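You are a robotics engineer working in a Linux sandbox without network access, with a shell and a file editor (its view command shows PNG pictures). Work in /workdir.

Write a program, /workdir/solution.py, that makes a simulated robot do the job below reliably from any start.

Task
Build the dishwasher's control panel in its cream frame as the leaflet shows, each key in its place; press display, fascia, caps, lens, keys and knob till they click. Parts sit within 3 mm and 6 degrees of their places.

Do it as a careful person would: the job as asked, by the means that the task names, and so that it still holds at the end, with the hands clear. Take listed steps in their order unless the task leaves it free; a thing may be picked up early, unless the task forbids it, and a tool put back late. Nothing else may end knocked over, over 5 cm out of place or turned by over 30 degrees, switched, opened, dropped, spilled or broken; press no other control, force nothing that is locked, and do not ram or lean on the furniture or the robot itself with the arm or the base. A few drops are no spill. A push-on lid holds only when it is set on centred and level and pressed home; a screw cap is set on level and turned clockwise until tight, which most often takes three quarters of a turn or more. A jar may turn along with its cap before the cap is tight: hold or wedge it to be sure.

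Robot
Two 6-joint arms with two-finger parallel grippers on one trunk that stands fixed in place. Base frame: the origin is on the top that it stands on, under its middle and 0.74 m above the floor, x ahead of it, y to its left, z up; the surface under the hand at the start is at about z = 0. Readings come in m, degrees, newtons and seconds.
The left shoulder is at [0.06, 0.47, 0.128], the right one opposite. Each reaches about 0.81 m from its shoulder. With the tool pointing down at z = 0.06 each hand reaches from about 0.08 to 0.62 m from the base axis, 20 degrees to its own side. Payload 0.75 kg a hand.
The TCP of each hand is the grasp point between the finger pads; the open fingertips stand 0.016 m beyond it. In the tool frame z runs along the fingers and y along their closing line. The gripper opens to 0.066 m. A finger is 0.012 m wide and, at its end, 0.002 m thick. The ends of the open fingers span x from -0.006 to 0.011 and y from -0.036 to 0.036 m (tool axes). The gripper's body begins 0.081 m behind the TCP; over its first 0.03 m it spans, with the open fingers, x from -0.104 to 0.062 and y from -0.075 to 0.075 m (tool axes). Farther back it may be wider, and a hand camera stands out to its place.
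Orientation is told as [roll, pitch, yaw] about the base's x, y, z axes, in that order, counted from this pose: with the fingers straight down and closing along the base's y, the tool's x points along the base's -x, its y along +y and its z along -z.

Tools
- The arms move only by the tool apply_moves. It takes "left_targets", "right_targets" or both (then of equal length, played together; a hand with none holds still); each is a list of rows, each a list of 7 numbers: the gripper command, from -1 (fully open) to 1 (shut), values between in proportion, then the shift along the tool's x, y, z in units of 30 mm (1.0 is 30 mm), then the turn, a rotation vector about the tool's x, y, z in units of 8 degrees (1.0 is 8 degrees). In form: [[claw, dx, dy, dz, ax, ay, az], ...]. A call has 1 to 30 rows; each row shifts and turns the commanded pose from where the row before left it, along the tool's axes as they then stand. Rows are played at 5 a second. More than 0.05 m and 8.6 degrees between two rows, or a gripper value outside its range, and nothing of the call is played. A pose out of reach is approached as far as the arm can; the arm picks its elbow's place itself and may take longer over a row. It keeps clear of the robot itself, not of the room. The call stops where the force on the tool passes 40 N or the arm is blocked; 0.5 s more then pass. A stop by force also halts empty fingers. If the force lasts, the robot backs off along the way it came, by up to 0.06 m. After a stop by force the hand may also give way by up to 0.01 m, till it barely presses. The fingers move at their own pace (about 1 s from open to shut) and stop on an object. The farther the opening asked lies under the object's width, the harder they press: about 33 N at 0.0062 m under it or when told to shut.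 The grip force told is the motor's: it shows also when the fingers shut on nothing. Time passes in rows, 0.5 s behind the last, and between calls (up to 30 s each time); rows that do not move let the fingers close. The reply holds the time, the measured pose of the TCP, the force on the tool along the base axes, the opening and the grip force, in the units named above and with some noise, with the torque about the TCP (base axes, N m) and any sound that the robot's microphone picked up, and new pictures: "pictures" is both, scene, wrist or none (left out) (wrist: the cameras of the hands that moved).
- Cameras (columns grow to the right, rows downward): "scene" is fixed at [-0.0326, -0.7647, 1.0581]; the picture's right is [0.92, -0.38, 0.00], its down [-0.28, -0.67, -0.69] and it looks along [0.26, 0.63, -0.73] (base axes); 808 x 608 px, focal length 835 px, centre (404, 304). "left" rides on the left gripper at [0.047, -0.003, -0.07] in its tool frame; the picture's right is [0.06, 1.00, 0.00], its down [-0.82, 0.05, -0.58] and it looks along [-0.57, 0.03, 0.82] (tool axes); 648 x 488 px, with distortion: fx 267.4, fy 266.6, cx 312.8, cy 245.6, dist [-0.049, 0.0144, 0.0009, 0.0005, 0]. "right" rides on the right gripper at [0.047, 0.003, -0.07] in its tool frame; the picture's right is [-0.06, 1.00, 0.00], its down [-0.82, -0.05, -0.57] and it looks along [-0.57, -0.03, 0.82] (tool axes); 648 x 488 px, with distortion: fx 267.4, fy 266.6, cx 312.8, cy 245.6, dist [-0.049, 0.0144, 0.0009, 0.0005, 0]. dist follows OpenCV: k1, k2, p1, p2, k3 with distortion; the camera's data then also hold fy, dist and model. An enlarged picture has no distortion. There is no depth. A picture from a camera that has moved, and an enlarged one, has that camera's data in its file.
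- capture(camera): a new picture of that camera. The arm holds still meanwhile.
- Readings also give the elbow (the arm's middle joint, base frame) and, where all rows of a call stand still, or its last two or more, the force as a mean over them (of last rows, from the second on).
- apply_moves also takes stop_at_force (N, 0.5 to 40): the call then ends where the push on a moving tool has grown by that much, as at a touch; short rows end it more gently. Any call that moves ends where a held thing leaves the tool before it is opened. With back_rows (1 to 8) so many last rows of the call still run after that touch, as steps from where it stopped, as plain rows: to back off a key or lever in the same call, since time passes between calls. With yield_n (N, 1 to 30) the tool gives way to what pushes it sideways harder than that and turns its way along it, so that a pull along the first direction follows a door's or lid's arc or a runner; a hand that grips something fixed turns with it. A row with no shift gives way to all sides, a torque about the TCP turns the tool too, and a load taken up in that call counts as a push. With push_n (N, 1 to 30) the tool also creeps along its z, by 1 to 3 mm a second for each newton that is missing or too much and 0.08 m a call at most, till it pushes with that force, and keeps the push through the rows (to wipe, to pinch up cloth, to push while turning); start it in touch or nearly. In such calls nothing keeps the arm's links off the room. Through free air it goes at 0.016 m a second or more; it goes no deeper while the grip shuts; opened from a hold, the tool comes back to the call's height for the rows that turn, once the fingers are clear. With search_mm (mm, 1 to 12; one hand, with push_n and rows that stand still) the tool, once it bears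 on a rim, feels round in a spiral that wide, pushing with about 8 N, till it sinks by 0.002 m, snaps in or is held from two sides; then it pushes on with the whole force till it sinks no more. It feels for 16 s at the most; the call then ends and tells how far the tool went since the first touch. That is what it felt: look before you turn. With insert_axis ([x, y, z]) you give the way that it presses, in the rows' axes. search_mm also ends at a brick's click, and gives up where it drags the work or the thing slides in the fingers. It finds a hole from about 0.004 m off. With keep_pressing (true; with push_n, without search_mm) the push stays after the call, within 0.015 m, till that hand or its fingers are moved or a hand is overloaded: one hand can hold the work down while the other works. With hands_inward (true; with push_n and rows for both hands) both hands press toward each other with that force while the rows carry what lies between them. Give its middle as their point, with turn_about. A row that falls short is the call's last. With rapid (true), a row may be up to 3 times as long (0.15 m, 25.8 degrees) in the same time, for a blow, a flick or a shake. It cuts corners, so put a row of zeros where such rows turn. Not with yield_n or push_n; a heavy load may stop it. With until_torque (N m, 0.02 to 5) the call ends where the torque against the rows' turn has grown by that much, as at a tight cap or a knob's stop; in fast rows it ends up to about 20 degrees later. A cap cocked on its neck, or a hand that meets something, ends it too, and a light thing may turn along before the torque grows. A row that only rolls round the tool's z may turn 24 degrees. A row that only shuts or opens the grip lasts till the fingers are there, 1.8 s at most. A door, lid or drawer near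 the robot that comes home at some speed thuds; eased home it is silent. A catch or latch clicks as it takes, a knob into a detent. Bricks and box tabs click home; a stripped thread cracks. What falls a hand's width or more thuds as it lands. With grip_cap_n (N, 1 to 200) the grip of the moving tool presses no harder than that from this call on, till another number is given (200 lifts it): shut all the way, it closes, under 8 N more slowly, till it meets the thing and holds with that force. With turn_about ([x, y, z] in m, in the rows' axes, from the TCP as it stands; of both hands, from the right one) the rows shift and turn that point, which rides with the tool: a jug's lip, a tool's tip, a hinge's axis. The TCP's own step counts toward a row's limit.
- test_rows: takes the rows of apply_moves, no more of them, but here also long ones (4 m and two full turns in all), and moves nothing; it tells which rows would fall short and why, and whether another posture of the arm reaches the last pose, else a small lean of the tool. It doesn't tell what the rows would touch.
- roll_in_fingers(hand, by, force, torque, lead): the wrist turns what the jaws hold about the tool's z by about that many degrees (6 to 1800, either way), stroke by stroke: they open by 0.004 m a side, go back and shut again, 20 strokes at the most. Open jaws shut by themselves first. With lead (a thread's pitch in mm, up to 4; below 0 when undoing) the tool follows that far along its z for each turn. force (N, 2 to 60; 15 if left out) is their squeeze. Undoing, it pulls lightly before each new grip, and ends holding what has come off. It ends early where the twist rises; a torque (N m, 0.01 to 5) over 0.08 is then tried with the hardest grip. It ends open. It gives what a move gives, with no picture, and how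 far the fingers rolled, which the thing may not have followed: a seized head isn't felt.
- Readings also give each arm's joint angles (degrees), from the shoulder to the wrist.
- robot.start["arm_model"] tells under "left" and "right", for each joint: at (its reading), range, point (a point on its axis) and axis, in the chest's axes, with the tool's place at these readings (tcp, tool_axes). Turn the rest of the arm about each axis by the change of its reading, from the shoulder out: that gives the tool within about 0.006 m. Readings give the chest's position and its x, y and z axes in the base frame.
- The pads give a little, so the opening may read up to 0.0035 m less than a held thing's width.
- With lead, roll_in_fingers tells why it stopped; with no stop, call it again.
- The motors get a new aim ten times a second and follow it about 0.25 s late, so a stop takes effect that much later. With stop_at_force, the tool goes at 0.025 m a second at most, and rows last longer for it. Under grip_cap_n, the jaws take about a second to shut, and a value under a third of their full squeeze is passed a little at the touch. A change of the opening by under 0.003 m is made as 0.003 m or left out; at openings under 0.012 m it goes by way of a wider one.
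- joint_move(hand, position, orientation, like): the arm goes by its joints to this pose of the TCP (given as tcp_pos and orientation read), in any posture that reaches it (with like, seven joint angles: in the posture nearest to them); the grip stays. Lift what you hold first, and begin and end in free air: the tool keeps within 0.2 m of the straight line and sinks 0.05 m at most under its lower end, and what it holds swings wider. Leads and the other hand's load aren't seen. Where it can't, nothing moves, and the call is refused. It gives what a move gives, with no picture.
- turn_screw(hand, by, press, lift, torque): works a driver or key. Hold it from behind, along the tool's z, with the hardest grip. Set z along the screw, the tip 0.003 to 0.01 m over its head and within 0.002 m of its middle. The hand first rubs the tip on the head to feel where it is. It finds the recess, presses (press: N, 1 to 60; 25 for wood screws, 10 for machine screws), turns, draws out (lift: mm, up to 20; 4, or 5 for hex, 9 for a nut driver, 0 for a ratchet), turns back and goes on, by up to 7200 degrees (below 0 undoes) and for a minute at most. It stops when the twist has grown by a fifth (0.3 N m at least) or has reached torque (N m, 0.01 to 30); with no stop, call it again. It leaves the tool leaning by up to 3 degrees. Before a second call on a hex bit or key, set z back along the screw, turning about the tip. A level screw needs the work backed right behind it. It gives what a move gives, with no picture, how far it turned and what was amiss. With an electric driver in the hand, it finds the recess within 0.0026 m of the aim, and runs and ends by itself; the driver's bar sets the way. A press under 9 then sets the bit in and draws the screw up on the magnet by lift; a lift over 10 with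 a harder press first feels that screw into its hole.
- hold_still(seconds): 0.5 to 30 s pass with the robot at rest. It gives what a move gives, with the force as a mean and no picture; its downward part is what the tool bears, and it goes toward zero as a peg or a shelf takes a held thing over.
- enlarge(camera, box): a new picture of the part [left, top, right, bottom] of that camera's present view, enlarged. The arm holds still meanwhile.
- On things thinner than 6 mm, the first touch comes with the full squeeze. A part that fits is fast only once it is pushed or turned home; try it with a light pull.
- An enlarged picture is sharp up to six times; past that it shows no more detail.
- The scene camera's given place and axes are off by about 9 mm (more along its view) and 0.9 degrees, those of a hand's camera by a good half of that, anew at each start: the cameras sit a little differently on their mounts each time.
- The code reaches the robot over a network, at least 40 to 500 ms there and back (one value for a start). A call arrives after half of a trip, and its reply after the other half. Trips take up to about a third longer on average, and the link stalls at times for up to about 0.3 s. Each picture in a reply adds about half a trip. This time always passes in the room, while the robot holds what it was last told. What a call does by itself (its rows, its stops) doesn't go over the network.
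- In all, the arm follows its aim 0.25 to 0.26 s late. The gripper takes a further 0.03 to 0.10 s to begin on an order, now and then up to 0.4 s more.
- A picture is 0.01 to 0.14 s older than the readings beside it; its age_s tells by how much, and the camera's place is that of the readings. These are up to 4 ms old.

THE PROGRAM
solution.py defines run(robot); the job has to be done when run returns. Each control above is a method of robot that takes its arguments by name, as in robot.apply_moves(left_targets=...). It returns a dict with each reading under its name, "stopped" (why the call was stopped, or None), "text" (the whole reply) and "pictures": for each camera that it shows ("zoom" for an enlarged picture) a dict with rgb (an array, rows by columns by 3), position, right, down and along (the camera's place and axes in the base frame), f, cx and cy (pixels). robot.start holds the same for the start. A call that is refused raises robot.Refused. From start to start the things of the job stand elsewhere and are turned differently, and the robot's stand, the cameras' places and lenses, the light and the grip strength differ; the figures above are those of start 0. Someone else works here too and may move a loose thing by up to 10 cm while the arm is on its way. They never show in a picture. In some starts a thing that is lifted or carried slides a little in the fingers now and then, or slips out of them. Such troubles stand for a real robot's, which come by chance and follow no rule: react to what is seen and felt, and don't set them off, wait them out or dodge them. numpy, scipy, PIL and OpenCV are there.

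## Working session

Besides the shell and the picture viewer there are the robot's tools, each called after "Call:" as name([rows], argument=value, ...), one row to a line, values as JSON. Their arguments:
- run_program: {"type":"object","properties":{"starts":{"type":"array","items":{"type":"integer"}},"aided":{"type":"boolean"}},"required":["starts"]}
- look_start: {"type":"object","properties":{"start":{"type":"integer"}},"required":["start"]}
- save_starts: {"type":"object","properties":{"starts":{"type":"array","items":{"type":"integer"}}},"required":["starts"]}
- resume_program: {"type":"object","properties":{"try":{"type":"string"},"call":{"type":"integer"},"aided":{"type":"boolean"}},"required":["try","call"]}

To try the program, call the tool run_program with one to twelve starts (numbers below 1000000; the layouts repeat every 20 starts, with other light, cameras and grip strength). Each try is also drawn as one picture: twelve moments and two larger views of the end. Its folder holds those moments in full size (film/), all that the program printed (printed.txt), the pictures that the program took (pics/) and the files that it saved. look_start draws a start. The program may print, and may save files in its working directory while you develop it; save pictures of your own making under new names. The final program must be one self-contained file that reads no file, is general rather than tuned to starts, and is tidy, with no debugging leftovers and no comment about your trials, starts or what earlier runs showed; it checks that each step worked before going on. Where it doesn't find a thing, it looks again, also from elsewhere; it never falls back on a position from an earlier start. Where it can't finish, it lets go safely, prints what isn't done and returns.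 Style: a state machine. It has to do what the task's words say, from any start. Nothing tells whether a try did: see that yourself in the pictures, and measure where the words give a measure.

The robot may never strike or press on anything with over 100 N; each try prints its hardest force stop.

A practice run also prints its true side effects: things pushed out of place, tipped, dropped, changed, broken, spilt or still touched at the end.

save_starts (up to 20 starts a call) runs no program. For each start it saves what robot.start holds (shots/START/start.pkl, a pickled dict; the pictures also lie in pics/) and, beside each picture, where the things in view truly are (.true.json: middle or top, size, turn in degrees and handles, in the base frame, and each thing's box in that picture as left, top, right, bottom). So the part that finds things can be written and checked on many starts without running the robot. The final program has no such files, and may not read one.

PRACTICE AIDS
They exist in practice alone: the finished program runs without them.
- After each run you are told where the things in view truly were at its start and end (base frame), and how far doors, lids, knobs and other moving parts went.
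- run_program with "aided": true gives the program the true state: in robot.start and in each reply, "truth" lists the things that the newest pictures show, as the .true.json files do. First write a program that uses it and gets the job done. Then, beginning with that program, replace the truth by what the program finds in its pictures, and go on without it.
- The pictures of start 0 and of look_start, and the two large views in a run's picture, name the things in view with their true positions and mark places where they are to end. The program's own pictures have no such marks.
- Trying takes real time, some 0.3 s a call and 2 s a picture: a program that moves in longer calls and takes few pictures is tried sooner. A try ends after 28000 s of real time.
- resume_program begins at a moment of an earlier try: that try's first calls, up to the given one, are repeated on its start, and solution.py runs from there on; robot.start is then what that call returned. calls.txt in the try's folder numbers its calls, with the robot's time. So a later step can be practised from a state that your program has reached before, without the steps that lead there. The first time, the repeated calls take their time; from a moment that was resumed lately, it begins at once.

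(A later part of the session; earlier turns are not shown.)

```bash
cd /workdir && cp bak/final_036.py solution.py && md5sum solution.py && for s in 347 342 314; do echo == $s; cat runs/038_start$s/spin.txt; done
```

```text
82e3f7a598fabd07ee46f3e95a50eb3a  solution.py
== 347
ring hand 0.1 part 0.0 down 0.0 grip 0.0 lift 0.0 shift -1.0 0.0 open 44.7
ring hand 5.0 part 0.0 down 0.0 grip 0.0 lift 0.0 shift 0.0 0.0 open 44.6
ring hand 10.2 part 0.0 down 0.0 grip 0.0 lift 0.0 shift 0.0 1.0 open 44.3
ring hand 15.0 part 0.0 down 0.0 grip 0.0 lift 0.0 shift 1.0 0.0 open 44.5
ring hand -4.8 part 1.0 down 0.0 grip 0.0 lift 0.0 shift 1.0 0.0 open 44.5
ring hand -9.9 part 1.0 down 0.0 grip 0.0 lift 0.0 shift 0.0 -1.0 open 44.3
ring hand -15.0 part 1.0 down 0.0 grip -1.0 lift 0.0 shift 0.0 0.0 open 44.5
ring hand 0.1 part 0.0 down 0.0 grip 0.0 lift 1.0 shift 1.0 -1.0 open 44.7
ring hand -0.3 part 1.0 down 0.0 grip 0.0 lift 0.0 shift 1.0 -2.0 open 44.9
ring hand 5.1 part 1.0 down 0.0 grip -1.0 lift 1.0 shift 1.0 -1.0 open 44.6
ring hand 10.3 part 0.0 down 0.0 grip 0.0 lift 0.0 shift -1.0 1.0 open 44.2
ring hand 15.5 part 0.0 down 0.0 grip 0.0 lift 0.0 shift 1.0 0.0 open 44.5
ring hand -5.1 part 0.0 down 0.0 grip 0.0 lift 1.0 shift 1.0 1.0 open 44.6
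ring hand -9.9 part 0.0 down 0.0 grip 1.0 lift 0.0 shift -1.0 0.0 open 44.2
ring hand -15.5 part 0.0 down 0.0 grip 0.0 lift 0.0 shift 0.0 0.0 open 44.5
ring hand 0.1 part 0.0 down 0.0 grip 0.0 lift 0.0 shift 0.0 0.0 open 44.9
ring hand 0.1 part 0.0 down 0.0 grip 0.0 lift 1.0 shift 1.0 -1.0 open 44.9
ring hand 5.0 part 0.0 down 0.0 grip 0.0 lift 0.0 shift 0.0 0.0 open 44.6
ring hand 10.2 part 0.0 down 0.0 grip 0.0 lift 1.0 shift 0.0 0.0 open 44.3
ring hand 15.0 part 0.0 down 0.0 grip 0.0 lift 0.0 shift -1.0 0.0 open 44.5
ring hand -4.9 part 0.0 down 0.0 grip 0.0 lift 0.0 shift 1.0 0.0 open 44.6
ring hand -10.1 part 1.0 down 0.0 grip 0.0 lift 0.0 shift 0.0 0.0 open 44.2
ring hand -14.9 part 1.0 down 0.0 grip -1.0 lift 0.0 shift -1.0 0.0 open 44.5
ring hand 0.1 part 0.0 down 0.0 grip 0.0 lift 0.0 shift 0.0 0.0 open 44.7
knob hand -0.0 part 0.0 down 0.0 grip 0.0 lift 0.0 shift 0.0 0.0 open 34.7
knob hand 4.9 part 0.0 down 0.0 grip 0.0 lift 0.0 shift 0.0 0.0 open 34.6
knob hand 10.0 part 1.0 down 0.0 grip -1.0 lift 0.0 shift -1.0 0.0 open 33.7
knob hand 14.9 part 1.0 down 0.0 grip 0.0 lift 0.0 shift 0.0 0.0 open 34.1
knob hand -4.9 part 1.0 down 0.0 grip 0.0 lift 0.0 shift 0.0 -1.0 open 34.5
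knob hand -9.9 part 1.0 down 0.0 grip 0.0 lift 0.0 shift 0.0 0.0 open 34.2
knob hand -14.7 part 1.0 down 0.0 grip 0.0 lift 0.0 shift 1.0 0.0 open 34.1
knob hand 0.1 part 1.0 down 0.0 grip 0.0 lift 0.0 shift 2.0 0.0 open 33.5
knob hand 0.3 part 1.0 down 0.0 grip 0.0 lift 0.0 shift 1.0 0.0 open 33.5
knob hand 5.1 part 1.0 down 0.0 grip 0.0 lift 0.0 shift 0.0 0.0 open 34.6
knob hand 10.1 part 1.0 down 0.0 grip 0.0 lift 0.0 shift 0.0 0.0 open 34.2
knob hand 15.0 part 0.0 down 0.0 grip 0.0 lift 0.0 shift 0.0 0.0 open 34.1
knob hand -5.0 part 0.0 down 0.0 grip 0.0 lift 0.0 shift 1.0 -1.0 open 33.4
knob hand -10.2 part 0.0 down 0.0 grip 0.0 lift 1.0 shift 0.0 0.0 open 34.2
knob hand -15.1 part 0.0 down 0.0 grip 0.0 lift 0.0 shift 1.0 0.0 open 34.1
knob hand -0.1 part 0.0 down 0.0 grip 0.0 lift 0.0 shift 0.0 0.0 open 34.7
knob hand -0.1 part 0.0 down 0.0 grip 0.0 lift 0.0 shift 0.0 1.0 open 34.7
knob hand 4.8 part 0.0 down 0.0 grip -1.0 lift 1.0 shift 0.0 0.0 open 33.5
knob hand 9.9 part -1.0 down 0.0 grip 0.0 lift 0.0 shift 0.0 0.0 open 33.4
knob hand 15.3 part 0.0 down 0.0 grip 0.0 lift 0.0 shift 0.0 0.0 open 33.5
knob hand -5.0 part 0.0 down 0.0 grip 0.0 lift 0.0 shift 0.0 0.0 open 34.6
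knob hand -9.9 part 0.0 down 0.0 grip 0.0 lift 1.0 shift 0.0 0.0 open 34.2
knob hand -15.0 part 0.0 down 0.0 grip 0.0 lift 0.0 shift 0.0 -1.0 open 34.1
knob hand 0.1 part -4.0 down 0.0 grip 0.0 lift 1.0 shift 0.0 0.0 open 33.5
== 342
ring hand -0.2 part 0.0 down 0.0 grip 0.0 lift 0.0 shift 1.0 0.0 open 44.9
ring hand 5.5 part 0.0 down 0.0 grip 0.0 lift -1.0 shift 0.0 1.0 open 44.6
ring hand 10.2 part 0.0 down 0.0 grip 0.0 lift 0.0 shift 0.0 0.0 open 44.4
ring hand 14.8 part 0.0 down 0.0 grip 0.0 lift 0.0 shift 1.0 1.0 open 44.4
ring hand -5.1 part 0.0 down 0.0 grip 0.0 lift 1.0 shift 0.0 0.0 open 44.4
ring hand -10.2 part 0.0 down 0.0 grip 1.0 lift 0.0 shift 1.0 1.0 open 44.4
ring hand -15.4 part 1.0 down 0.0 grip 0.0 lift 0.0 shift 1.0 0.0 open 44.4
ring hand 0.1 part 0.0 down 0.0 grip 0.0 lift 0.0 shift 0.0 0.0 open 44.9
ring hand -0.1 part 0.0 down 0.0 grip 0.0 lift 0.0 shift 0.0 0.0 open 44.9
ring hand 4.9 part 0.0 down 0.0 grip 0.0 lift 0.0 shift 0.0 0.0 open 44.6
ring hand 10.0 part 0.0 down 0.0 grip 0.0 lift 0.0 shift 0.0 -1.0 open 44.4
ring hand 15.0 part 0.0 down 0.0 grip 0.0 lift 0.0 shift -1.0 0.0 open 44.4
ring hand -5.2 part 0.0 down 0.0 grip 0.0 lift 0.0 shift 1.0 0.0 open 44.6
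ring hand -10.1 part -1.0 down 0.0 grip 1.0 lift 0.0 shift 0.0 1.0 open 44.4
ring hand -15.1 part 0.0 down 0.0 grip 0.0 lift 0.0 shift 0.0 0.0 open 44.4
ring hand -0.0 part 0.0 down 0.0 grip 0.0 lift 0.0 shift 0.0 0.0 open 44.9
ring hand 0.3 part 0.0 down 0.0 grip 0.0 lift 0.0 shift 0.0 0.0 open 44.9
ring hand 5.2 part 0.0 down 0.0 grip -1.0 lift 0.0 shift 0.0 0.0 open 44.6
ring hand 10.1 part 0.0 down 0.0 grip -1.0 lift 0.0 shift 1.0 0.0 open 44.4
ring hand 14.9 part 0.0 down 0.0 grip 0.0 lift 0.0 shift -1.0 0.0 open 44.4
ring hand -5.1 part 0.0 down 0.0 grip 0.0 lift 0.0 shift 1.0 0.0 open 44.6
ring hand -10.3 part 0.0 down 0.0 grip 0.0 lift 0.0 shift 1.0 1.0 open 44.4
ring hand -15.0 part 0.0 down 0.0 grip 0.0 lift -1.0 shift -1.0 -1.0 open 44.4
ring hand -0.2 part 0.0 down 0.0 grip 0.0 lift 0.0 shift 0.0 0.0 open 44.9
knob hand -0.4 part 0.0 down 0.0 grip -1.0 lift 0.0 shift -1.0 -1.0 open 34.7
knob hand 5.1 part 0.0 down 0.0 grip 0.0 lift 0.0 shift 0.0 1.0 open 34.5
knob hand 9.9 part -1.0 down 0.0 grip 0.0 lift 0.0 shift 0.0 0.0 open 33.4
knob hand 15.1 part 1.0 down 0.0 grip 0.0 lift 0.0 shift 0.0 0.0 open 34.0
knob hand -4.9 part 1.0 down 0.0 grip 0.0 lift 0.0 shift 0.0 0.0 open 33.4
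knob hand -10.3 part 1.0 down 0.0 grip 0.0 lift 0.0 shift 1.0 0.0 open 33.8
knob hand -14.7 part -5.0 down 0.0 grip 0.0 lift 0.0 shift 0.0 0.0 open 34.3
knob hand -0.4 part -3.0 down 0.0 grip 0.0 lift 1.0 shift 1.0 0.0 open 34.7
knob hand 0.1 part -3.0 down 0.0 grip 0.0 lift 0.0 shift -2.0 0.0 open 34.5
knob hand 4.5 part -4.0 down 0.0 grip 0.0 lift -1.0 shift 0.0 -1.0 open 34.3
knob hand 9.9 part -4.0 down 0.0 grip 0.0 lift 0.0 shift -1.0 0.0 open 34.0
knob hand 14.8 part -4.0 down 0.0 grip 0.0 lift 0.0 shift -1.0 0.0 open 33.8
knob hand -4.7 part -4.0 down 0.0 grip 0.0 lift 0.0 shift -1.0 0.0 open 34.7
knob hand -9.8 part -4.0 down 0.0 grip 0.0 lift 1.0 shift 0.0 0.0 open 34.5
knob hand -15.2 part -4.0 down 0.0 grip 0.0 lift 0.0 shift -1.0 0.0 open 34.0
knob hand 0.2 part -4.0 down 0.0 grip 0.0 lift 1.0 shift 0.0 0.0 open 33.8
knob hand 0.0 part -4.0 down 0.0 grip 0.0 lift 0.0 shift -1.0 1.0 open 34.5
knob hand 5.0 part -4.0 down 0.0 grip -1.0 lift 0.0 shift 0.0 0.0 open 34.3
knob hand 10.4 part -5.0 down 0.0 grip 1.0 lift -1.0 shift -2.0 0.0 open 34.0
knob hand 14.8 part -4.0 down 0.0 grip 0.0 lift 0.0 shift -1.0 0.0 open 34.0
knob hand -5.0 part -4.0 down 0.0 grip 0.0 lift 0.0 shift 0.0 -1.0 open 33.4
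knob hand -9.8 part -3.0 down 0.0 grip 0.0 lift 0.0 shift -1.0 0.0 open 34.5
knob hand -14.9 part -3.0 down 0.0 grip 0.0 lift 0.0 shift -1.0 0.0 open 34.0
knob hand 0.1 part -3.0 down 0.0 grip 0.0 lift 0.0 shift 0.0 0.0 open 34.5
== 314
ring hand 0.0 part 1.0 down 0.0 grip 0.0 lift 1.0 shift 0.0 0.0 open 44.5
ring hand 5.0 part 2.0 down 0.0 grip 0.0 lift 0.0 shift 1.0 0.0 open 44.5
ring hand 9.9 part 2.0 down 0.0 grip 0.0 lift 0.0 shift 0.0 0.0 open 44.5
ring hand 15.0 part 2.0 down 0.0 grip 0.0 lift 0.0 shift 0.0 0.0 open 44.2
ring hand -4.8 part 2.0 down 0.0 grip 0.0 lift 0.0 shift 1.0 0.0 open 44.5
ring hand -9.9 part 2.0 down 0.0 grip 0.0 lift 0.0 shift 0.0 1.0 open 44.2
ring hand -14.8 part 2.0 down 0.0 grip 0.0 lift 0.0 shift -1.0 -1.0 open 44.5
ring hand 0.3 part 2.0 down 0.0 grip 0.0 lift 0.0 shift -1.0 0.0 open 44.9
ring hand -0.1 part 1.0 down 0.0 grip 0.0 lift 0.0 shift -1.0 0.0 open 44.9
ring hand 5.2 part 2.0 down 0.0 grip -1.0 lift 0.0 shift 0.0 0.0 open 44.5
ring hand 9.9 part 2.0 down 0.0 grip -1.0 lift 0.0 shift 2.0 0.0 open 44.5
ring hand 14.9 part 1.0 down 0.0 grip 0.0 lift 1.0 shift 0.0 0.0 open 44.2
ring hand -5.0 part 2.0 down 0.0 grip 0.0 lift 0.0 shift 0.0 0.0 open 44.5
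ring hand -10.1 part 2.0 down 0.0 grip 0.0 lift 0.0 shift 0.0 0.0 open 44.2
ring hand -14.9 part 2.0 down 0.0 grip 0.0 lift 0.0 shift 1.0 -1.0 open 44.5
ring hand -0.0 part 2.0 down 0.0 grip 0.0 lift 0.0 shift 0.0 1.0 open 44.5
ring hand 0.3 part 2.0 down 0.0 grip 0.0 lift 0.0 shift -1.0 0.0 open 44.5
ring hand 4.9 part 2.0 down 0.0 grip 0.0 lift 1.0 shift 0.0 0.0 open 44.9
ring hand 10.1 part 2.0 down 0.0 grip 0.0 lift 0.0 shift 0.0 0.0 open 44.5
ring hand 15.4 part 2.0 down 0.0 grip 0.0 lift 0.0 shift 0.0 0.0 open 44.2
ring hand -4.9 part 2.0 down 0.0 grip 0.0 lift 1.0 shift 0.0 0.0 open 44.5
ring hand -10.0 part 2.0 down 0.0 grip 0.0 lift 0.0 shift 0.0 0.0 open 44.2
ring hand -15.1 part 2.0 down 0.0 grip 0.0 lift 0.0 shift 1.0 0.0 open 44.5
ring hand -0.0 part 2.0 down 0.0 grip 0.0 lift 0.0 shift 0.0 1.0 open 44.9
knob hand 0.2 part 0.0 down 0.0 grip 0.0 lift 0.0 shift 1.0 0.0 open 34.7
knob hand 5.0 part 0.0 down 0.0 grip 0.0 lift 0.0 shift 1.0 0.0 open 33.7
knob hand 10.1 part -3.0 down 0.0 grip 0.0 lift 1.0 shift 1.0 1.0 open 33.7
knob hand 15.0 part 2.0 down 0.0 grip 0.0 lift 0.0 shift 0.0 0.0 open 33.7
knob hand -5.1 part 2.0 down 0.0 grip 1.0 lift 0.0 shift 1.0 0.0 open 34.0
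knob hand -10.0 part 3.0 down 0.0 grip 0.0 lift 0.0 shift 0.0 0.0 open 34.0
knob hand -15.0 part 3.0 down 0.0 grip 0.0 lift 0.0 shift 1.0 0.0 open 34.0
knob hand 0.1 part 3.0 down 0.0 grip 0.0 lift 0.0 shift 0.0 0.0 open 34.7
knob hand 0.2 part 3.0 down 0.0 grip 0.0 lift 1.0 shift 0.0 0.0 open 34.7
knob hand 5.1 part 3.0 down 0.0 grip 0.0 lift 0.0 shift 2.0 0.0 open 34.7
knob hand 9.9 part 3.0 down 0.0 grip 0.0 lift 0.0 shift 0.0 0.0 open 34.3
knob hand 15.0 part 3.0 down 0.0 grip 0.0 lift 0.0 shift 0.0 0.0 open 34.0
knob hand -4.9 part 3.0 down 0.0 grip 0.0 lift 0.0 shift 0.0 0.0 open 34.0
knob hand -10.3 part 3.0 down 0.0 grip 0.0 lift 0.0 shift 1.0 0.0 open 34.0
knob hand -15.0 part 2.0 down 0.0 grip 0.0 lift 0.0 shift 0.0 0.0 open 34.0
knob hand -0.1 part 2.0 down 0.0 grip 0.0 lift 0.0 shift 1.0 0.0 open 34.0
knob hand 0.3 part 2.0 down 0.0 grip 1.0 lift 0.0 shift 0.0 0.0 open 34.0
knob hand 5.1 part 7.0 down 0.0 grip 0.0 lift 0.0 shift 2.0 -1.0 open 34.7
knob hand 10.1 part 7.0 down 0.0 grip 0.0 lift 0.0 shift 1.0 0.0 open 34.7
knob hand 14.8 part 7.0 down 0.0 grip 0.0 lift 0.0 shift 1.0 0.0 open 34.3
knob hand -5.0 part 7.0 down 0.0 grip 0.0 lift 0.0 shift 0.0 0.0 open 34.0
knob hand -10.0 part 7.0 down 0.0 grip 0.0 lift 0.0 shift 1.0 -1.0 open 34.0
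knob hand -14.9 part 7.0 down 0.0 grip 0.0 lift 0.0 shift 1.0 0.0 open 34.3
knob hand -0.1 part 7.0 down 0.0 grip 0.0 lift 0.0 shift 1.0 0.0 open 34.3
```

```bash
cd /workdir && cat exp_spin.py && wc -l src/*.py
```

```text
# ======================= experiment: where does a round part spin?
NAME={'dial ring':'dial ring','knob':'programme knob'}
OUT=open('spin.txt','w'); E=dict(n=0); TR=[None]
_c=Arm._call
def _call(a,control,**k):
    r=_c(a,control,**k)
    if r.get('truth') and r.get('pictures'): TR[0]=r['truth']
    return r
Arm._call=_call
def tyaw(J,look=True):
    if look: J.arm.enlarge(J.kind.corners(J.lying,15))
    t=[t for t in TR[0] if t['name']==NAME[J.kind.name]]
    return (t[0]['yaw'],1000*np.array(t[0]['centre'][:2])) if t else (float('nan'),np.zeros(2))
_g=Job.grasp
def grasp(J):
    E['before']=tyaw(J,False); r=_g(J); return r
Job.grasp=grasp
_gr=Arm.grip
def grip(a,o):
    if o==0: E['open']=tyaw(JJ[0])
    _gr(a,o)
Arm.grip=grip
def bring(J):
    a=J.arm; start=a.pose; gy=yaw_of(inverse(J.bench.frame)@start@J.held); y1=tyaw(J)
    a.move(shifted(z=35)@start,shifted(-40,0,35)@start,pace=25); J.lying=a.pose@J.held; y2=tyaw(J); op=a.opening
    a.move(shifted(z=35)@start,shifted(z=8)@start,pace=25); a.move(shifted(z=-1.5)@start,pace=8,touching=True); J.let_go()
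    y0,p0=E['before']
    print(J.kind.name[-4:],'hand %.1f'%gy,'part',y0+90,'down',E['open'][0]-y0,'grip',y1[0]-E['open'][0],'lift',y2[0]-y1[0],'shift %.1f %.1f'%tuple(y1[1]-p0),'open %.1f'%op,file=OUT,flush=True)
    E['n']+=1
    J.lying=planar(*J.lying[:2,3],MAT_HEIGHT,yaw_of(J.seat)+(0,5,10,15,-5,-10,-15,0)[E['n']%8]); J.troubles=0
    if E['n']%24: return 'approach'
    J.todo.pop(0); J.lying=None
    return 'find' if J.todo else 'park'
Job.bring=bring
JJ=[None]
def run(robot):
    J=JJ[0]=Job(robot); J.todo=STEPS[-2:]; J.run()
   97 src/a_head.py
  303 src/b_vision.py
  199 src/c_models.py
   44 src/d_chain.py
  271 src/e_arm.py
   78 src/f_calibration.py
  107 src/g_finding.py
  128 src/h_bench.py
  557 src/i_job.py
 1784 total
```

```bash
cd /workdir && sed -n 1,290p src/i_job.py
```

```text
# ---------------------------------------------------------------- the job


@dataclass(frozen=True, eq=False)
class Step:
    name: str
    kind: Kind
    seat: np.ndarray    # in the frame's axes


FACE = 16.5 + FASCIA_TOP    # the height of the panel's face
STEPS = [Step('circuit board', BOARD, shifted(0, 0, 8)),
         Step('light guide', GUIDE, shifted(-75, 13, 9.5)),
         Step('display', DISPLAY, shifted(18, 2, 9.5)),
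         Step('fascia', FASCIA, shifted(0, 0, FACE - FASCIA_TOP)),
         Step('left end cap', CAP, shifted(-150, 0, 15)),
         Step('right end cap', CAP, shifted(150, 0, 15)),
         Step('lens', LENS, shifted(18, 2, 25)),
         Step('On/Off key', POWER_KEY, shifted(KEY_PLACES[0], KEY_ROW, 25)),
         Step('Half key', OPTION_KEY, shifted(KEY_PLACES[1], KEY_ROW, 25)),
         Step('Dry key', OPTION_KEY, shifted(KEY_PLACES[2], KEY_ROW, 25)),
         Step('Delay key', OPTION_KEY, shifted(KEY_PLACES[3], KEY_ROW, 25)),
         Step('Start key', START_KEY, shifted(KEY_PLACES[4], KEY_ROW, 25)),
         Step('dial ring', RING, shifted(SHAFT, 0, FACE)),
         Step('knob', KNOB, shifted(SHAFT, 0, 39))]
PATIENCE = 8    # how often one step may go wrong
LANE = 64       # parts pass along the frame this far from its middle
HOLD_DOUBT = np.diag(np.square([0.8, 0.3, 0.6, 0.6, 0.5, 0.5]))
SEAT_DOUBT = np.diag(np.square([0.8, 0.8, 3, 1, 1.5, 0.7]))
SLIDE_DOUBT = np.diag(np.square([6, 0.6, 3, 1, 4, 0.7]))


@dataclass(frozen=True, eq=False)
class Grip:
    """A way to hold a part, in the part's axes."""
    spot: tuple         # the middle between the fingertips
    width: float        # of the part there
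    room: float         # beside each finger before they shut
    turn: np.ndarray    # of the hand

    @property
    def pose(self):
        return shifted(*self.spot) @ shifted(z=5 * abs(self.turn[2, 0])) @ self.turn

    def fingers(self):
        """Points in the space that the fingers need."""
        points = [(x, side * (self.width / 2 + y), -z) for x in (-5, 5) for side in (-1, 1) for z in (0, 5, 10, 20)
                  for y in np.linspace(1, self.room + 1.2 + 0.47 * z, 6)]
        return carry(self.pose, points)


def holds_for(kind):
    """Where to hold a part, its width there and the room for the fingers; the best first."""
    length, width, _ = kind.face
    aside = min(length / 5, 12) if kind.period else 0
    holds = [((0, 0, kind.tips), width, 8), ((0, 0, kind.tips), width, 4)]
    if kind is BOARD:
        return holds + [((6, 2, 2.3), 27.1, 5)]     # by the display's socket
    return holds + [((x, 0, kind.tips + rise), width, room)
                    for rise, room in ((0, 3), (2.5, 4), (2.5, 2)) for x in (aside, -aside, 0)]


class Job:
    """The state machine: each state is a method that returns the name of the next."""

    def __init__(self, robot):
        self.start = robot.start
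        self.arms = [Arm(robot, 'left'), Arm(robot, 'right')]
        self.arm = self.arms[0]     # the one at work; the other is parked
        self.bench = None
        self.todo = list(STEPS)
        self.troubles = 0           # in the present step
        self.fumbles = 0            # grips that have failed in it
        self.lying = None           # the part's pose, where it was last known to be
        self.astray = False         # whether it may lie other than flat on the mat
        self.eye = None             # from where it was seen there
        self.grip = None
        self.relay = False          # whether it must be set down on its way
        self.held = None            # its pose in the fingers
        self.held_doubt = None
        self.left = False           # whether it was left at its seat and may still be there
        self.presses = 0            # how often it has been pressed or felt there

    def run(self):
        state = 'survey'
        while state != 'end':
            try:
                state = getattr(self, state)()
            except Trouble as trouble:
                print(f'{self.todo[0].name if self.todo else "parking"}: {trouble}')
                self.troubles += 1
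                if state in ('give_up', 'park'):
                    state = 'park' if self.troubles < PATIENCE + 4 else 'end'
                elif self.troubles > PATIENCE:
                    state = 'give_up'
                else:
                    state = 'survey' if state == 'survey' else trouble.remedy
        print('Not done: ' + ', '.join(step.name for step in self.todo) if self.todo else 'The panel is built.')

    @property
    def kind(self):
        return self.todo[0].kind

    @property
    def seat(self):
        return self.bench.frame @ self.todo[0].seat

    def use(self, arm):
        if arm is not self.arm:
            self.arm.park()
            self.arm = arm
            if self.bench:
                self.bench.doubt = FRAME_DOUBT
        return arm

    # ---- the survey

    def survey(self):
        """Finds the frame, calibrates both arms on it and looks over the mat."""
        self.bench = Bench(self.find_frame())
        for arm in sorted(self.arms, key=lambda arm: arm is self.arm):
            arm.park()
        pins = sum(self.calibrate(arm) for arm in self.arms[::-1])
        self.bench.frame = self.bench.site @ turned('z', 0 if pins >= 0 else 180)
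        self.troubles = 0
        return 'find'

    @property
    def needed(self):
        """The share of the frame's edges that must show; less after each failed survey, as glare hides some."""
        return 0.88 - 0.025 * self.troubles

    def first_looks(self):
        if not self.troubles:
            yield from (arm.placed(self.start['pictures'][arm.side]) for arm in self.arms)
        for arm in self.arms:
            arm.park()
        for x, y in (280, 100), (280, -100), (400, 100), (400, -100), (200, 250), (200, -250):
            yield self.use(self.arms[y < 0]).look_from(hand(x, y, 220 - 10 * self.troubles, 0))

    def find_frame(self):
        for picture in self.first_looks():
            for _, guess in sightings(picture, FRAME)[:2]:
                fit = fit_frame(picture, guess, self.needed)
                if fit and fit.count > 400:
                    return planar(*fit.pose[:2, 3], MAT_HEIGHT, wrap(yaw_of(fit.pose) + 90, 180) - 90)
        raise Trouble('the frame is nowhere to be seen')

    def calibrate(self, arm):
        site, side = self.bench.site, self.bench.side_of(arm)
        calibration, inward = Calibration(self.use(arm), site, self.needed), 90 + 90 * side
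        overviews = [(60, 20, 140, 90, -8), (20, 40, 170, 90, -8), (100, 50, 150, 90, -12)]
        details = [(150, 10, 60, 90, -10), (90, 0, 90, inward, 0), (10, 0, 70, inward, 10),
                   (60, 0, 100, 90 - 80 * side, -10), (30, 20, 55, 90, 0), (110, 20, 120, 90, 0),
                   (80, 0, 70, inward, 5)]
        for views, enough in (overviews, 1), (details, 6):
            for along, *view in views:
                if len(calibration.views) < enough:
                    calibration.add(arm.look_from(site @ hand(side * along, *view)))
        if len(calibration.views) < 4 or calibration.tips is None:
            raise Trouble(f'the {arm.side} camera cannot make out the frame and the fingers')
        self.look_round(arm)
        return calibration.pins

    def look_round(self, arm):
        bench, heading = self.bench, 90 + 20 * ((self.troubles + 1) % 3 - 1)
        for along, across in (60, 20), (60, 150), (280, 150), (280, 20):
            view = bench.site @ hand(bench.side_of(arm) * along, across, 180, heading)
            bench.lookouts.append(self.use(arm).look_from(view))

    # ---- finding the part

    def find(self):
        place = self.bench.spot(self.kind, self.seat)
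        if place is None:
            remedy = 'search' if self.lying is None or self.troubles % 2 else 'look_near'
            raise Trouble('the part is not in sight', remedy)
        self.lying, self.astray = self.facing_like_seat(place, min(self.kind.period, 180)), False
        return 'approach'

    def search(self):
        """Looks over the whole mat anew."""
        self.bench.lookouts, self.bench.ruled_out = [], []
        for arm in sorted(self.arms, key=lambda arm: arm is not self.arm):
            self.look_round(arm)
        return 'find'

    def look_near(self):
        """Looks from two sides at the place where the part was last known to be."""
        bench, kind = self.bench, self.kind
        nearest = min(self.arms, key=lambda arm: np.linalg.norm(arm.shoulder - self.lying[:3, 3]))
        arm = self.use(self.arm if self.left else nearest)
        around = at_height(levelled(self.lying), MAT_HEIGHT)
        pictures = []
        for heading in 90 + 90 * bench.side_of(arm), 90 - 15 * bench.side_of(arm) * (self.troubles % 3):
            above = planar(*around[:3, 3], yaw_of(bench.site) + heading) @ hand(-20, 0, 150, 0)
            bench.lookouts.append(arm.look_from(above))
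            pictures.append(arm.enlarge(kind.corners(shifted(z=15) @ around, 55)))
        bench.see_frame(bench.lookouts[-1], [(kind.shape, self.seat)] * self.left)
        holes = [bench.frame @ step.seat for step in self.todo if step.kind.face == kind.face]
        pose = bench.hunt(pictures, kind, around, holes)
        may_repeat = self.presses < 2 or not kind.press     # a gentle feel at will, a hard press only once
        if self.left and (may_repeat if pose is None else self.sits(pose, 4) and not self.presses):
            return 'press' if kind.press else 'feel'
        if pose is None and not self.left:
            return 'find'
        if pose is None:    # it may be stuck in its hole, where it hardly shows
            pose, self.left = self.seat, False
        self.lying, self.astray = self.facing_like_seat(pose, kind.period), True
        self.left &= apart(pose, self.seat) < 25
        return 'approach'

    def facing_like_seat(self, pose, period):
        """Of the poses that look the same after each period, the one that is least turned from the seat."""
        turn = wrap(yaw_of(self.seat) - yaw_of(pose))
        return pose @ turned('z', turn - (wrap(turn, period) if period else 0))

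    # ---- picking it up

    def stances(self, *places):
        """Arms, with turns of the hand in the part's axes, that can hold it at all places; the most natural first."""
        spare = (180,) if self.kind.period else (180, 45, -45, 90, -90)
        for swing, lean in itertools.product((0,) + spare, (0, 10, 20, -15)):
            for arm in sorted(self.arms, key=lambda arm: np.linalg.norm(arm.shoulder - places[0][:3, 3])):
                inward = 180 * (carry(inverse(self.bench.frame), arm.shoulder)[0] > 0)
                turn = hand(0, 0, 0, inward + swing, lean)
                if all(arm.reaches(shifted(z=lift) @ place @ turn) for place in places for lift in (5, 55)):
                    yield arm, turn

    def choose_grip(self):
        """Picks an arm and a grip, if possible for the whole way; after a fumble, another grip."""
        holds = holds_for(self.kind)
        holds = holds[self.fumbles % len(holds):] + holds
        ways = (False, self.seat), (True, self.middle_place())
        for slack, (self.relay, goal) in itertools.product((0, 2, 5), ways):
            for (arm, turn), hold in itertools.product(self.stances(self.lying, goal), holds):
                self.grip = Grip(*hold, turn)
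                if self.bench.has_room(carry(shifted(z=slack) @ self.lying, self.grip.fingers())).all():
                    return arm
        raise Trouble('the fingers cannot get at the part', 'look_near')

    def in_lane(self, along):
        return rigid(self.seat[:3, :3], carry(self.bench.site, (along, LANE, 0)))

    def middle_place(self):
        middle = np.mean([arm.shoulder for arm in self.arms], axis=0)
        return self.in_lane(carry(inverse(self.bench.site), middle)[0])

    def over_part(self, height):
        """The pose for the grip, raised till the fingertips are that far over the part."""
        return self.lying @ shifted(z=self.kind.face[2] - self.kind.tips + height) @ self.grip.pose

    def approach(self):
        """Goes over the part and sees exactly how it lies."""
        arm, kind, bench = self.use(self.choose_grip()), self.kind, self.bench
        arm.travel(self.over_part(24), self.grip.width + 2 * self.grip.room)
        picture = arm.enlarge(kind.corners(self.lying, 15))
        step = 170 / max(kind.face)
        yaws = ticks(90 if kind.face[0] < 30 and not self.astray else 14, step) if kind.period else [0]
        yaws = np.r_[yaws, yaws + 180] if kind.period == 360 else yaws
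        groups = [self.lying @ turned('z', yaw) @ grid_of((max(9, min(kind.face[0] / 5, 18)), 9), 0.8) for yaw in yaws]
        doubt = (2, 2, 2, 3, 3, 3) if self.astray else (3, 3, 1.5, 0.4, 0.4, 3)
        fit = best_fit(picture, kind.shape, self.lying, groups, doubt, [(bench.built, bench.frame)] * self.astray)
        inside, around = colour_shares(picture, kind, fit.pose)
        cover = kind.cover / 2 if self.astray and unmistakable(fit) else kind.cover
        if fit.share < 0.68 or inside < cover or (around > 0.4 and not self.astray):
            bench.ruled_out.append(self.lying)
            raise Trouble('the part is not where it was seen', 'look_near')
        askew = abs(wrap(yaw_of(inverse(self.lying) @ fit.pose))) > 25
        self.lying = fit.pose if self.astray else levelled(fit.pose)
        self.eye = picture.pose[:3, 3]
        if askew:
            self.lying = self.facing_like_seat(self.lying, kind.period)
        return 'approach' if askew else 'grasp'

    def grasp(self):
        arm, kind, grip = self.arm, self.kind, self.grip
        self.fumbles += 1
        arm.settle(self.over_part(6), min(grip.room / 3, 2), 1.0, 3.0)
        if kind.face[0] < 100 and not self.astray:
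            self.feel_mat()
        goal = self.lying @ grip.pose
        arm.move(goal, pace=8)
        for height in 0.8, 2.0:
            arm.settle(goal, across=1.8, turn=1.0, height=height, tries=3)
        if (arm.pose - goal)[2, 3] > 3.5:
            raise Trouble('something is in the way of the fingers')
        arm.grip(0)
```

```bash
cd /workdir && sed -n 290,560p src/i_job.py
```

```text
        arm.grip(0)
        if not self.holds():
            raise Trouble('the fingers did not get hold of it')
        self.fumbles, self.left = self.fumbles - 1, False
        twist = twist_of(grip.pose @ inverse(arm.pose) @ self.lying)
        self.held = inverse(grip.pose) @ pose_of(twist * (1, 0, 1, 1, 1, 0))
        self.bench.forget(kind, self.lying)
        return 'set_down' if self.relay else 'bring'

    def feel_mat(self):
        """Touches the mat on both sides of the part, which tells its height better than the camera does."""
        arm, touch = self.arm, self.lying @ shifted(z=-self.grip.spot[2]) @ self.grip.pose
        arm.move(shifted(z=-3.5) @ touch, pace=6, touching=True)
        if (arm.pose - touch)[2, 3] > 1 and arm.force[2] < 5:
            arm.push(shifted(z=-3.5) @ touch, [5, 7, 7])
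        rise = (arm.pose - touch)[2, 3]
        if rise > 4.5:
            raise Trouble('something is in the way of the fingers')
        ray = self.eye - carry(self.lying, (0, 0, self.kind.face[2]))
        self.lying = shifted(*ray * min(rise, 3) / ray[2]) @ self.lying

    def holds(self):
        return -4.5 < self.arm.opening - self.grip.width < 2.5

    def check_hold(self):
        if not self.holds():
            raise Trouble('it slipped out of the fingers')

    # ---- carrying it

    def carry_to(self, place):
        start = levelled(self.arm.pose @ self.held)
        height = max(self.bench.top_along(self.kind, start, place) + 16 - min(self.grip.spot[2], 0), start[2, 3])
        self.arm.move(*[at_height(pose, height) @ inverse(self.held) for pose in (start, place)], pace=25)
        self.check_hold()

    def let_go(self):
        arm = self.arm
        self.lying = arm.pose @ self.held
        arm.grip(self.grip.width + 5)
        self.held = None
        arm.move(shifted(z=self.kind.face[2] - self.kind.tips + 12) @ arm.pose, pace=12)

    def set_down(self):
        """Puts the part on a free place of the mat, from where a hand can take it to its seat."""
        arm, pose = self.arm, inverse(self.held)
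        places = (place for place in self.bench.free_places(self.kind, self.middle_place())
                  if arm.reaches(place @ pose, 30) and any(self.stances(place, self.seat)))
        place = next(places, None)
        if place is None:
            place = at_height(levelled(self.lying), MAT_HEIGHT)
        self.carry_to(place)
        arm.move(shifted(z=-2.5) @ place @ pose, pace=8, touching=True)
        self.let_go()
        self.lying, self.astray = at_height(levelled(self.lying), MAT_HEIGHT), False
        return 'approach'

    def bring(self):
        """Carries the part alongside the frame, looks at both, and only then takes it over its seat."""
        along, side = carry(inverse(self.bench.site), self.seat[:3, 3])[0], self.bench.side_of(self.arm)
        halts = [self.in_lane(along + side * back) for back in range(0, 120, 10)]
        self.carry_to(next((halt for halt in halts if self.arm.reaches(shifted(z=50) @ halt @ inverse(self.held))),
                           halts[-1]))
        self.held_doubt = HOLD_DOUBT * (6 if self.troubles else 1)
        if not self.measure(over_mat=True):
            raise Trouble('the frame cannot be made out')
        self.carry_to(self.seat)
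        return 'align'

    def pictures_of(self, pose):
        """A wide picture, and one that is enlarged as far as the part allows."""
        wide = self.arm.capture()
        return wide, wide if self.kind.face[0] > 90 else self.arm.enlarge(self.kind.corners(pose, 12))

    def slid_fit(self, picture, guess):
        """The best fit of a part that may have slid between the fingers."""
        shape, pitches = self.kind.shape, ticks(15, min(3, 150 / self.kind.face[0]))
        groups = [guess @ turned('y', pitch) @ grid_of((15, 0, 6), 0.6) for pitch in pitches]
        return best_of(Fit([picture], shape, guess, SLIDE_DOUBT, picture.reaches(2), start=start)
                       for start in likely_poses([picture], shape, groups)[:11])

    def measure(self, over_mat=False):
        """Sees anew how the part sits in the fingers, and the frame; tells whether that was seen too."""
        arm, kind = self.arm, self.kind
        guess = arm.pose @ self.held
        wide, close = self.pictures_of(guess)
        part = Fit([close], kind.shape, guess, self.held_doubt, close.reaches(1.5))
        if part.merit < 0.85 or part.strain > 4 or over_mat:
            slid = self.slid_fit(close, guess)
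            if slid.merit > part.merit + (0.08 if part.strain < 4 else -0.05):
                moved = np.linalg.norm(kind.corners(slid.pose) - kind.corners(guess), axis=1).max() > 1.5
                if moved and not over_mat and self.troubles < 3:   # the panel's edges are easily taken for the part's
                    raise Trouble('it may have slid in the fingers', 'bring')
                part = slid if over_mat or part.share < 0.6 else part
        if part.share < 0.6:
            raise Trouble('the part cannot be made out in the fingers')
        self.held = inverse(arm.pose) @ part.pose
        self.held_doubt = part.covariance + np.diag(np.square([0.3, 0.1, 0.2, 0.2, 0.2, 0.2]))
        return self.bench.see_frame(wide, [(kind.shape, part.pose)])

    # ---- fitting it

    def over_seat(self, height):
        """The hand's pose for the part over its seat, a little toward the shoulder: it strays outward as it sinks."""
        inward = 0.3 * unit((self.arm.shoulder - self.seat[:3, 3])[:2])
        return shifted(*inward) @ self.seat @ shifted(z=height) @ inverse(self.held)

    def height(self):
        """How far the held part is over its seat."""
        return (inverse(self.seat) @ self.arm.pose @ self.held)[2, 3]

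    def align(self):
        arm, kind = self.arm, self.kind
        clear = kind.entry + kind.brim
        self.measure()
        if kind is FASCIA:      # the shaft passes through it long before it meets the frame
            arm.settle(self.over_seat(28), 0.8, 0.4, 2.5)
        arm.move(self.over_seat(clear + 4), pace=10)
        self.measure()
        arm.settle(self.over_seat(clear + 2.5), 0.6, math.degrees(0.8 / max(kind.face)) + 0.03, 1.2, tries=8)
        self.check_hold()
        if self.height() > clear + 7:
            raise Trouble('it stands on something')
        return 'insert'

    def insert(self):
        """Lowers the part; where it stands on a rim, rubs it round till it sinks."""
        arm, kind = self.arm, self.kind
        lowest = max(kind.entry - kind.tips if kind.press else 0, 1.3)
        for radius in 0, 2.5, 4.5:
            if radius:
                arm.rub(self.over_seat(self.height() - 1), radius, 5)
            if not arm.clicked:
                arm.move(self.over_seat(0), pace=3, touching=True)
            self.check_hold()
            if arm.clicked or self.height() < (kind.entry + lowest) / 2:
                self.let_go()
                return 'check'
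        raise Trouble('it did not go in')

    def seat_view(self):
        return self.seat @ shifted(z=self.kind.face[2] + 30) @ self.grip.turn

    def check(self):
        """Looks whether the part sits in its place."""
        arm, kind, bench = self.arm, self.kind, self.bench
        if arm.clicked:
            return 'advance'
        self.left, self.presses = True, 0
        arm.claw = -1.0
        arm.move(self.seat_view())
        wide, close = self.pictures_of(self.seat)
        seen = bench.see_frame(wide, [(kind.shape, self.seat)])
        fit = best_of(Fit([close], kind.shape, self.seat, SEAT_DOUBT, close.reaches(reach),
                          [(bench.built, bench.frame)], self.seat @ shifted(z=rise))
                      for reach, rise in ((3, 0), (1, 0), (1, 2)))
        inside, _ = colour_shares(close, kind, fit.pose, seated=True)
        if fit.share < 0.6 or inside < kind.cover or not self.sits(fit.pose, 2.5 if seen else 4):
            raise Trouble('it does not seem to sit in its place', 'look_near')
        return 'press' if kind.press else 'feel'

    def sits(self, pose, leeway):
        """Whether a pose, as a camera sees it, may be the seat."""
        miss = inverse(self.seat) @ pose
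        turn = wrap(yaw_of(miss), self.kind.period) if self.kind.period else 0
        straight = max(tilt_of(miss), abs(turn)) < max(4.5, 250 / max(self.kind.face))
        return straight and np.hypot(*miss[:2, 3]) < leeway and -3.5 < miss[2, 3] < 5.5

    def get_in_reach(self, place):
        """Changes the stance, or the hand, if the one that brought the part does not reach a place on it."""
        if self.arm.reaches(place @ self.grip.turn, 25):
            return
        arm, turn = next(self.stances(place, self.seat), (self.arm, self.grip.turn))
        self.grip = replace(self.grip, turn=turn)
        self.bench.see_frame(self.use(arm).look_from(self.seat_view()), [(self.kind.shape, self.seat)])

    def touch(self, along, across):
        """Sets the shut fingers on the part; gives their pose if it were home, and how much higher they are."""
        place = self.seat @ shifted(along, across, self.kind.face[2])
        self.get_in_reach(place)
        arm, turn = self.arm, self.grip.turn
        by_middle = place @ turn
        by_edge = by_middle @ shifted(x=5 * np.sign(round(turn[2, 0], 2)))     # leaning fingers touch with an edge
        spot = by_edge if self.kind.face[0] < 90 else at_height(by_middle, by_edge[2, 3])
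        arm.claw = 1.0
        arm.move(shifted(z=14) @ spot)
        arm.settle(shifted(z=8) @ spot, across=1.5, turn=2, height=3)
        arm.move(spot, pace=5, touching=True)
        for force in 8, 12, 16, 20:
            arm.push(spot, [force - 2, force, force])
            height = (arm.pose - spot)[2, 3]
            if arm.force[2] > 5.5 or -0.5 < height < 1.2:
                break
        if not -2.5 < height < 6:
            self.left = False
            raise Trouble('the fingers do not feel it in its place', 'look_near')
        return spot, height

    def feel(self):
        """Feels whether a part that does not click is down; where it is not, rubs on it."""
        self.presses += 1
        for radius in 2.5, 4.5, 0:
            down = True
            for place in self.kind.spots:
                spot, height = self.touch(*place)
                down &= height < 2.1
                if height >= 2.1 and radius:
                    self.arm.rub(shifted(z=height) @ spot, radius, 6)
                self.arm.move(shifted(z=18) @ spot, pace=12)
            if down:
                return 'advance'
        raise Trouble('it is not down in its place', 'look_near')

    def press(self):
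        """Presses on the part, harder and harder, till it clicks."""
        self.presses += 1
        spot, height = self.touch(*self.kind.spots[0])
        arm, kind = self.arm, self.kind
        if height > 3:      # it stands on the rim of its hole
            arm.rub(shifted(z=height) @ spot, 3.5, 6)
        for force in np.arange(kind.press, 54, 6):
            if arm.clicked or arm.push(spot, force - np.array([6, 4, 2, 0, 0])):
                break
        arm.move(spot, shifted(z=20) @ spot, pace=20)
        if not arm.clicked:
            raise Trouble('it did not click', 'look_near')
        return 'advance'

    def advance(self):
        step = self.todo.pop(0)
        self.bench.built.include(step.kind.shape, step.seat)
        self.bench.ruled_out = []
        self.troubles = self.fumbles = 0
        self.lying, self.left, self.arm.clicked = None, False, False
        return 'find' if self.todo else 'park'

    # ---- when things go wrong

    def recover(self):
        arm = self.arm
        if self.held is not None and arm.clicked:
            self.let_go()
        if arm.clicked:
            return 'advance'
        if self.held is not None and self.holds():
            return 'set_down' if self.relay or self.troubles % 2 == 0 else 'bring'
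        dropped, self.held = self.held, None
        arm.release()
        if dropped is not None:
            self.lying = arm.pose @ dropped
            if apart(self.lying, self.seat) < 25:
                arm.travel(at_height(self.seat @ self.grip.turn, TRAVEL))
                return 'check'
        return 'find' if self.lying is None else 'look_near'

    def give_up(self):
        if self.held is not None and self.holds():
            self.set_down()
        return 'park'

    def park(self):
        self.arm.release()
        self.arm.park()
        return 'end'


def run(robot):
    Job(robot).run()
```

```bash
cd /workdir && ls runs | tail -50; ls runs/037_start347; cat runs/037_start347/printed.txt; echo; cat runs/037_start342/printed.txt
```

```text
032_start323
032_start324
032_start325
032_start326
032_start327
033_start310
033_start311
033_start316
033_start317
033_start320
033_start322
034_start315
034_start318
034_start319
034_start322
034_start325
034_start327
035_start311
035_start318
035_start319
035_start321
035_start324
035_start327
036_start328
036_start329
036_start330
036_start331
036_start332
036_start333
036_start334
036_start335
036_start336
036_start337
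036_start338
036_start339
037_start322
037_start340
037_start341
037_start342
037_start343
037_start344
037_start345
037_start346
037_start347
037_start348
037_start350
037_start351
038_start314
038_start342
038_start347
calls.txt
film
film.png
pics
printed.txt
solution.py
right end cap: the part is not where it was seen
The panel is built.

light guide: it may have slid in the fingers
lens: stopped in row 13 (left hand): the held thing left the tool
dial ring: it did not go in
The panel is built.
```

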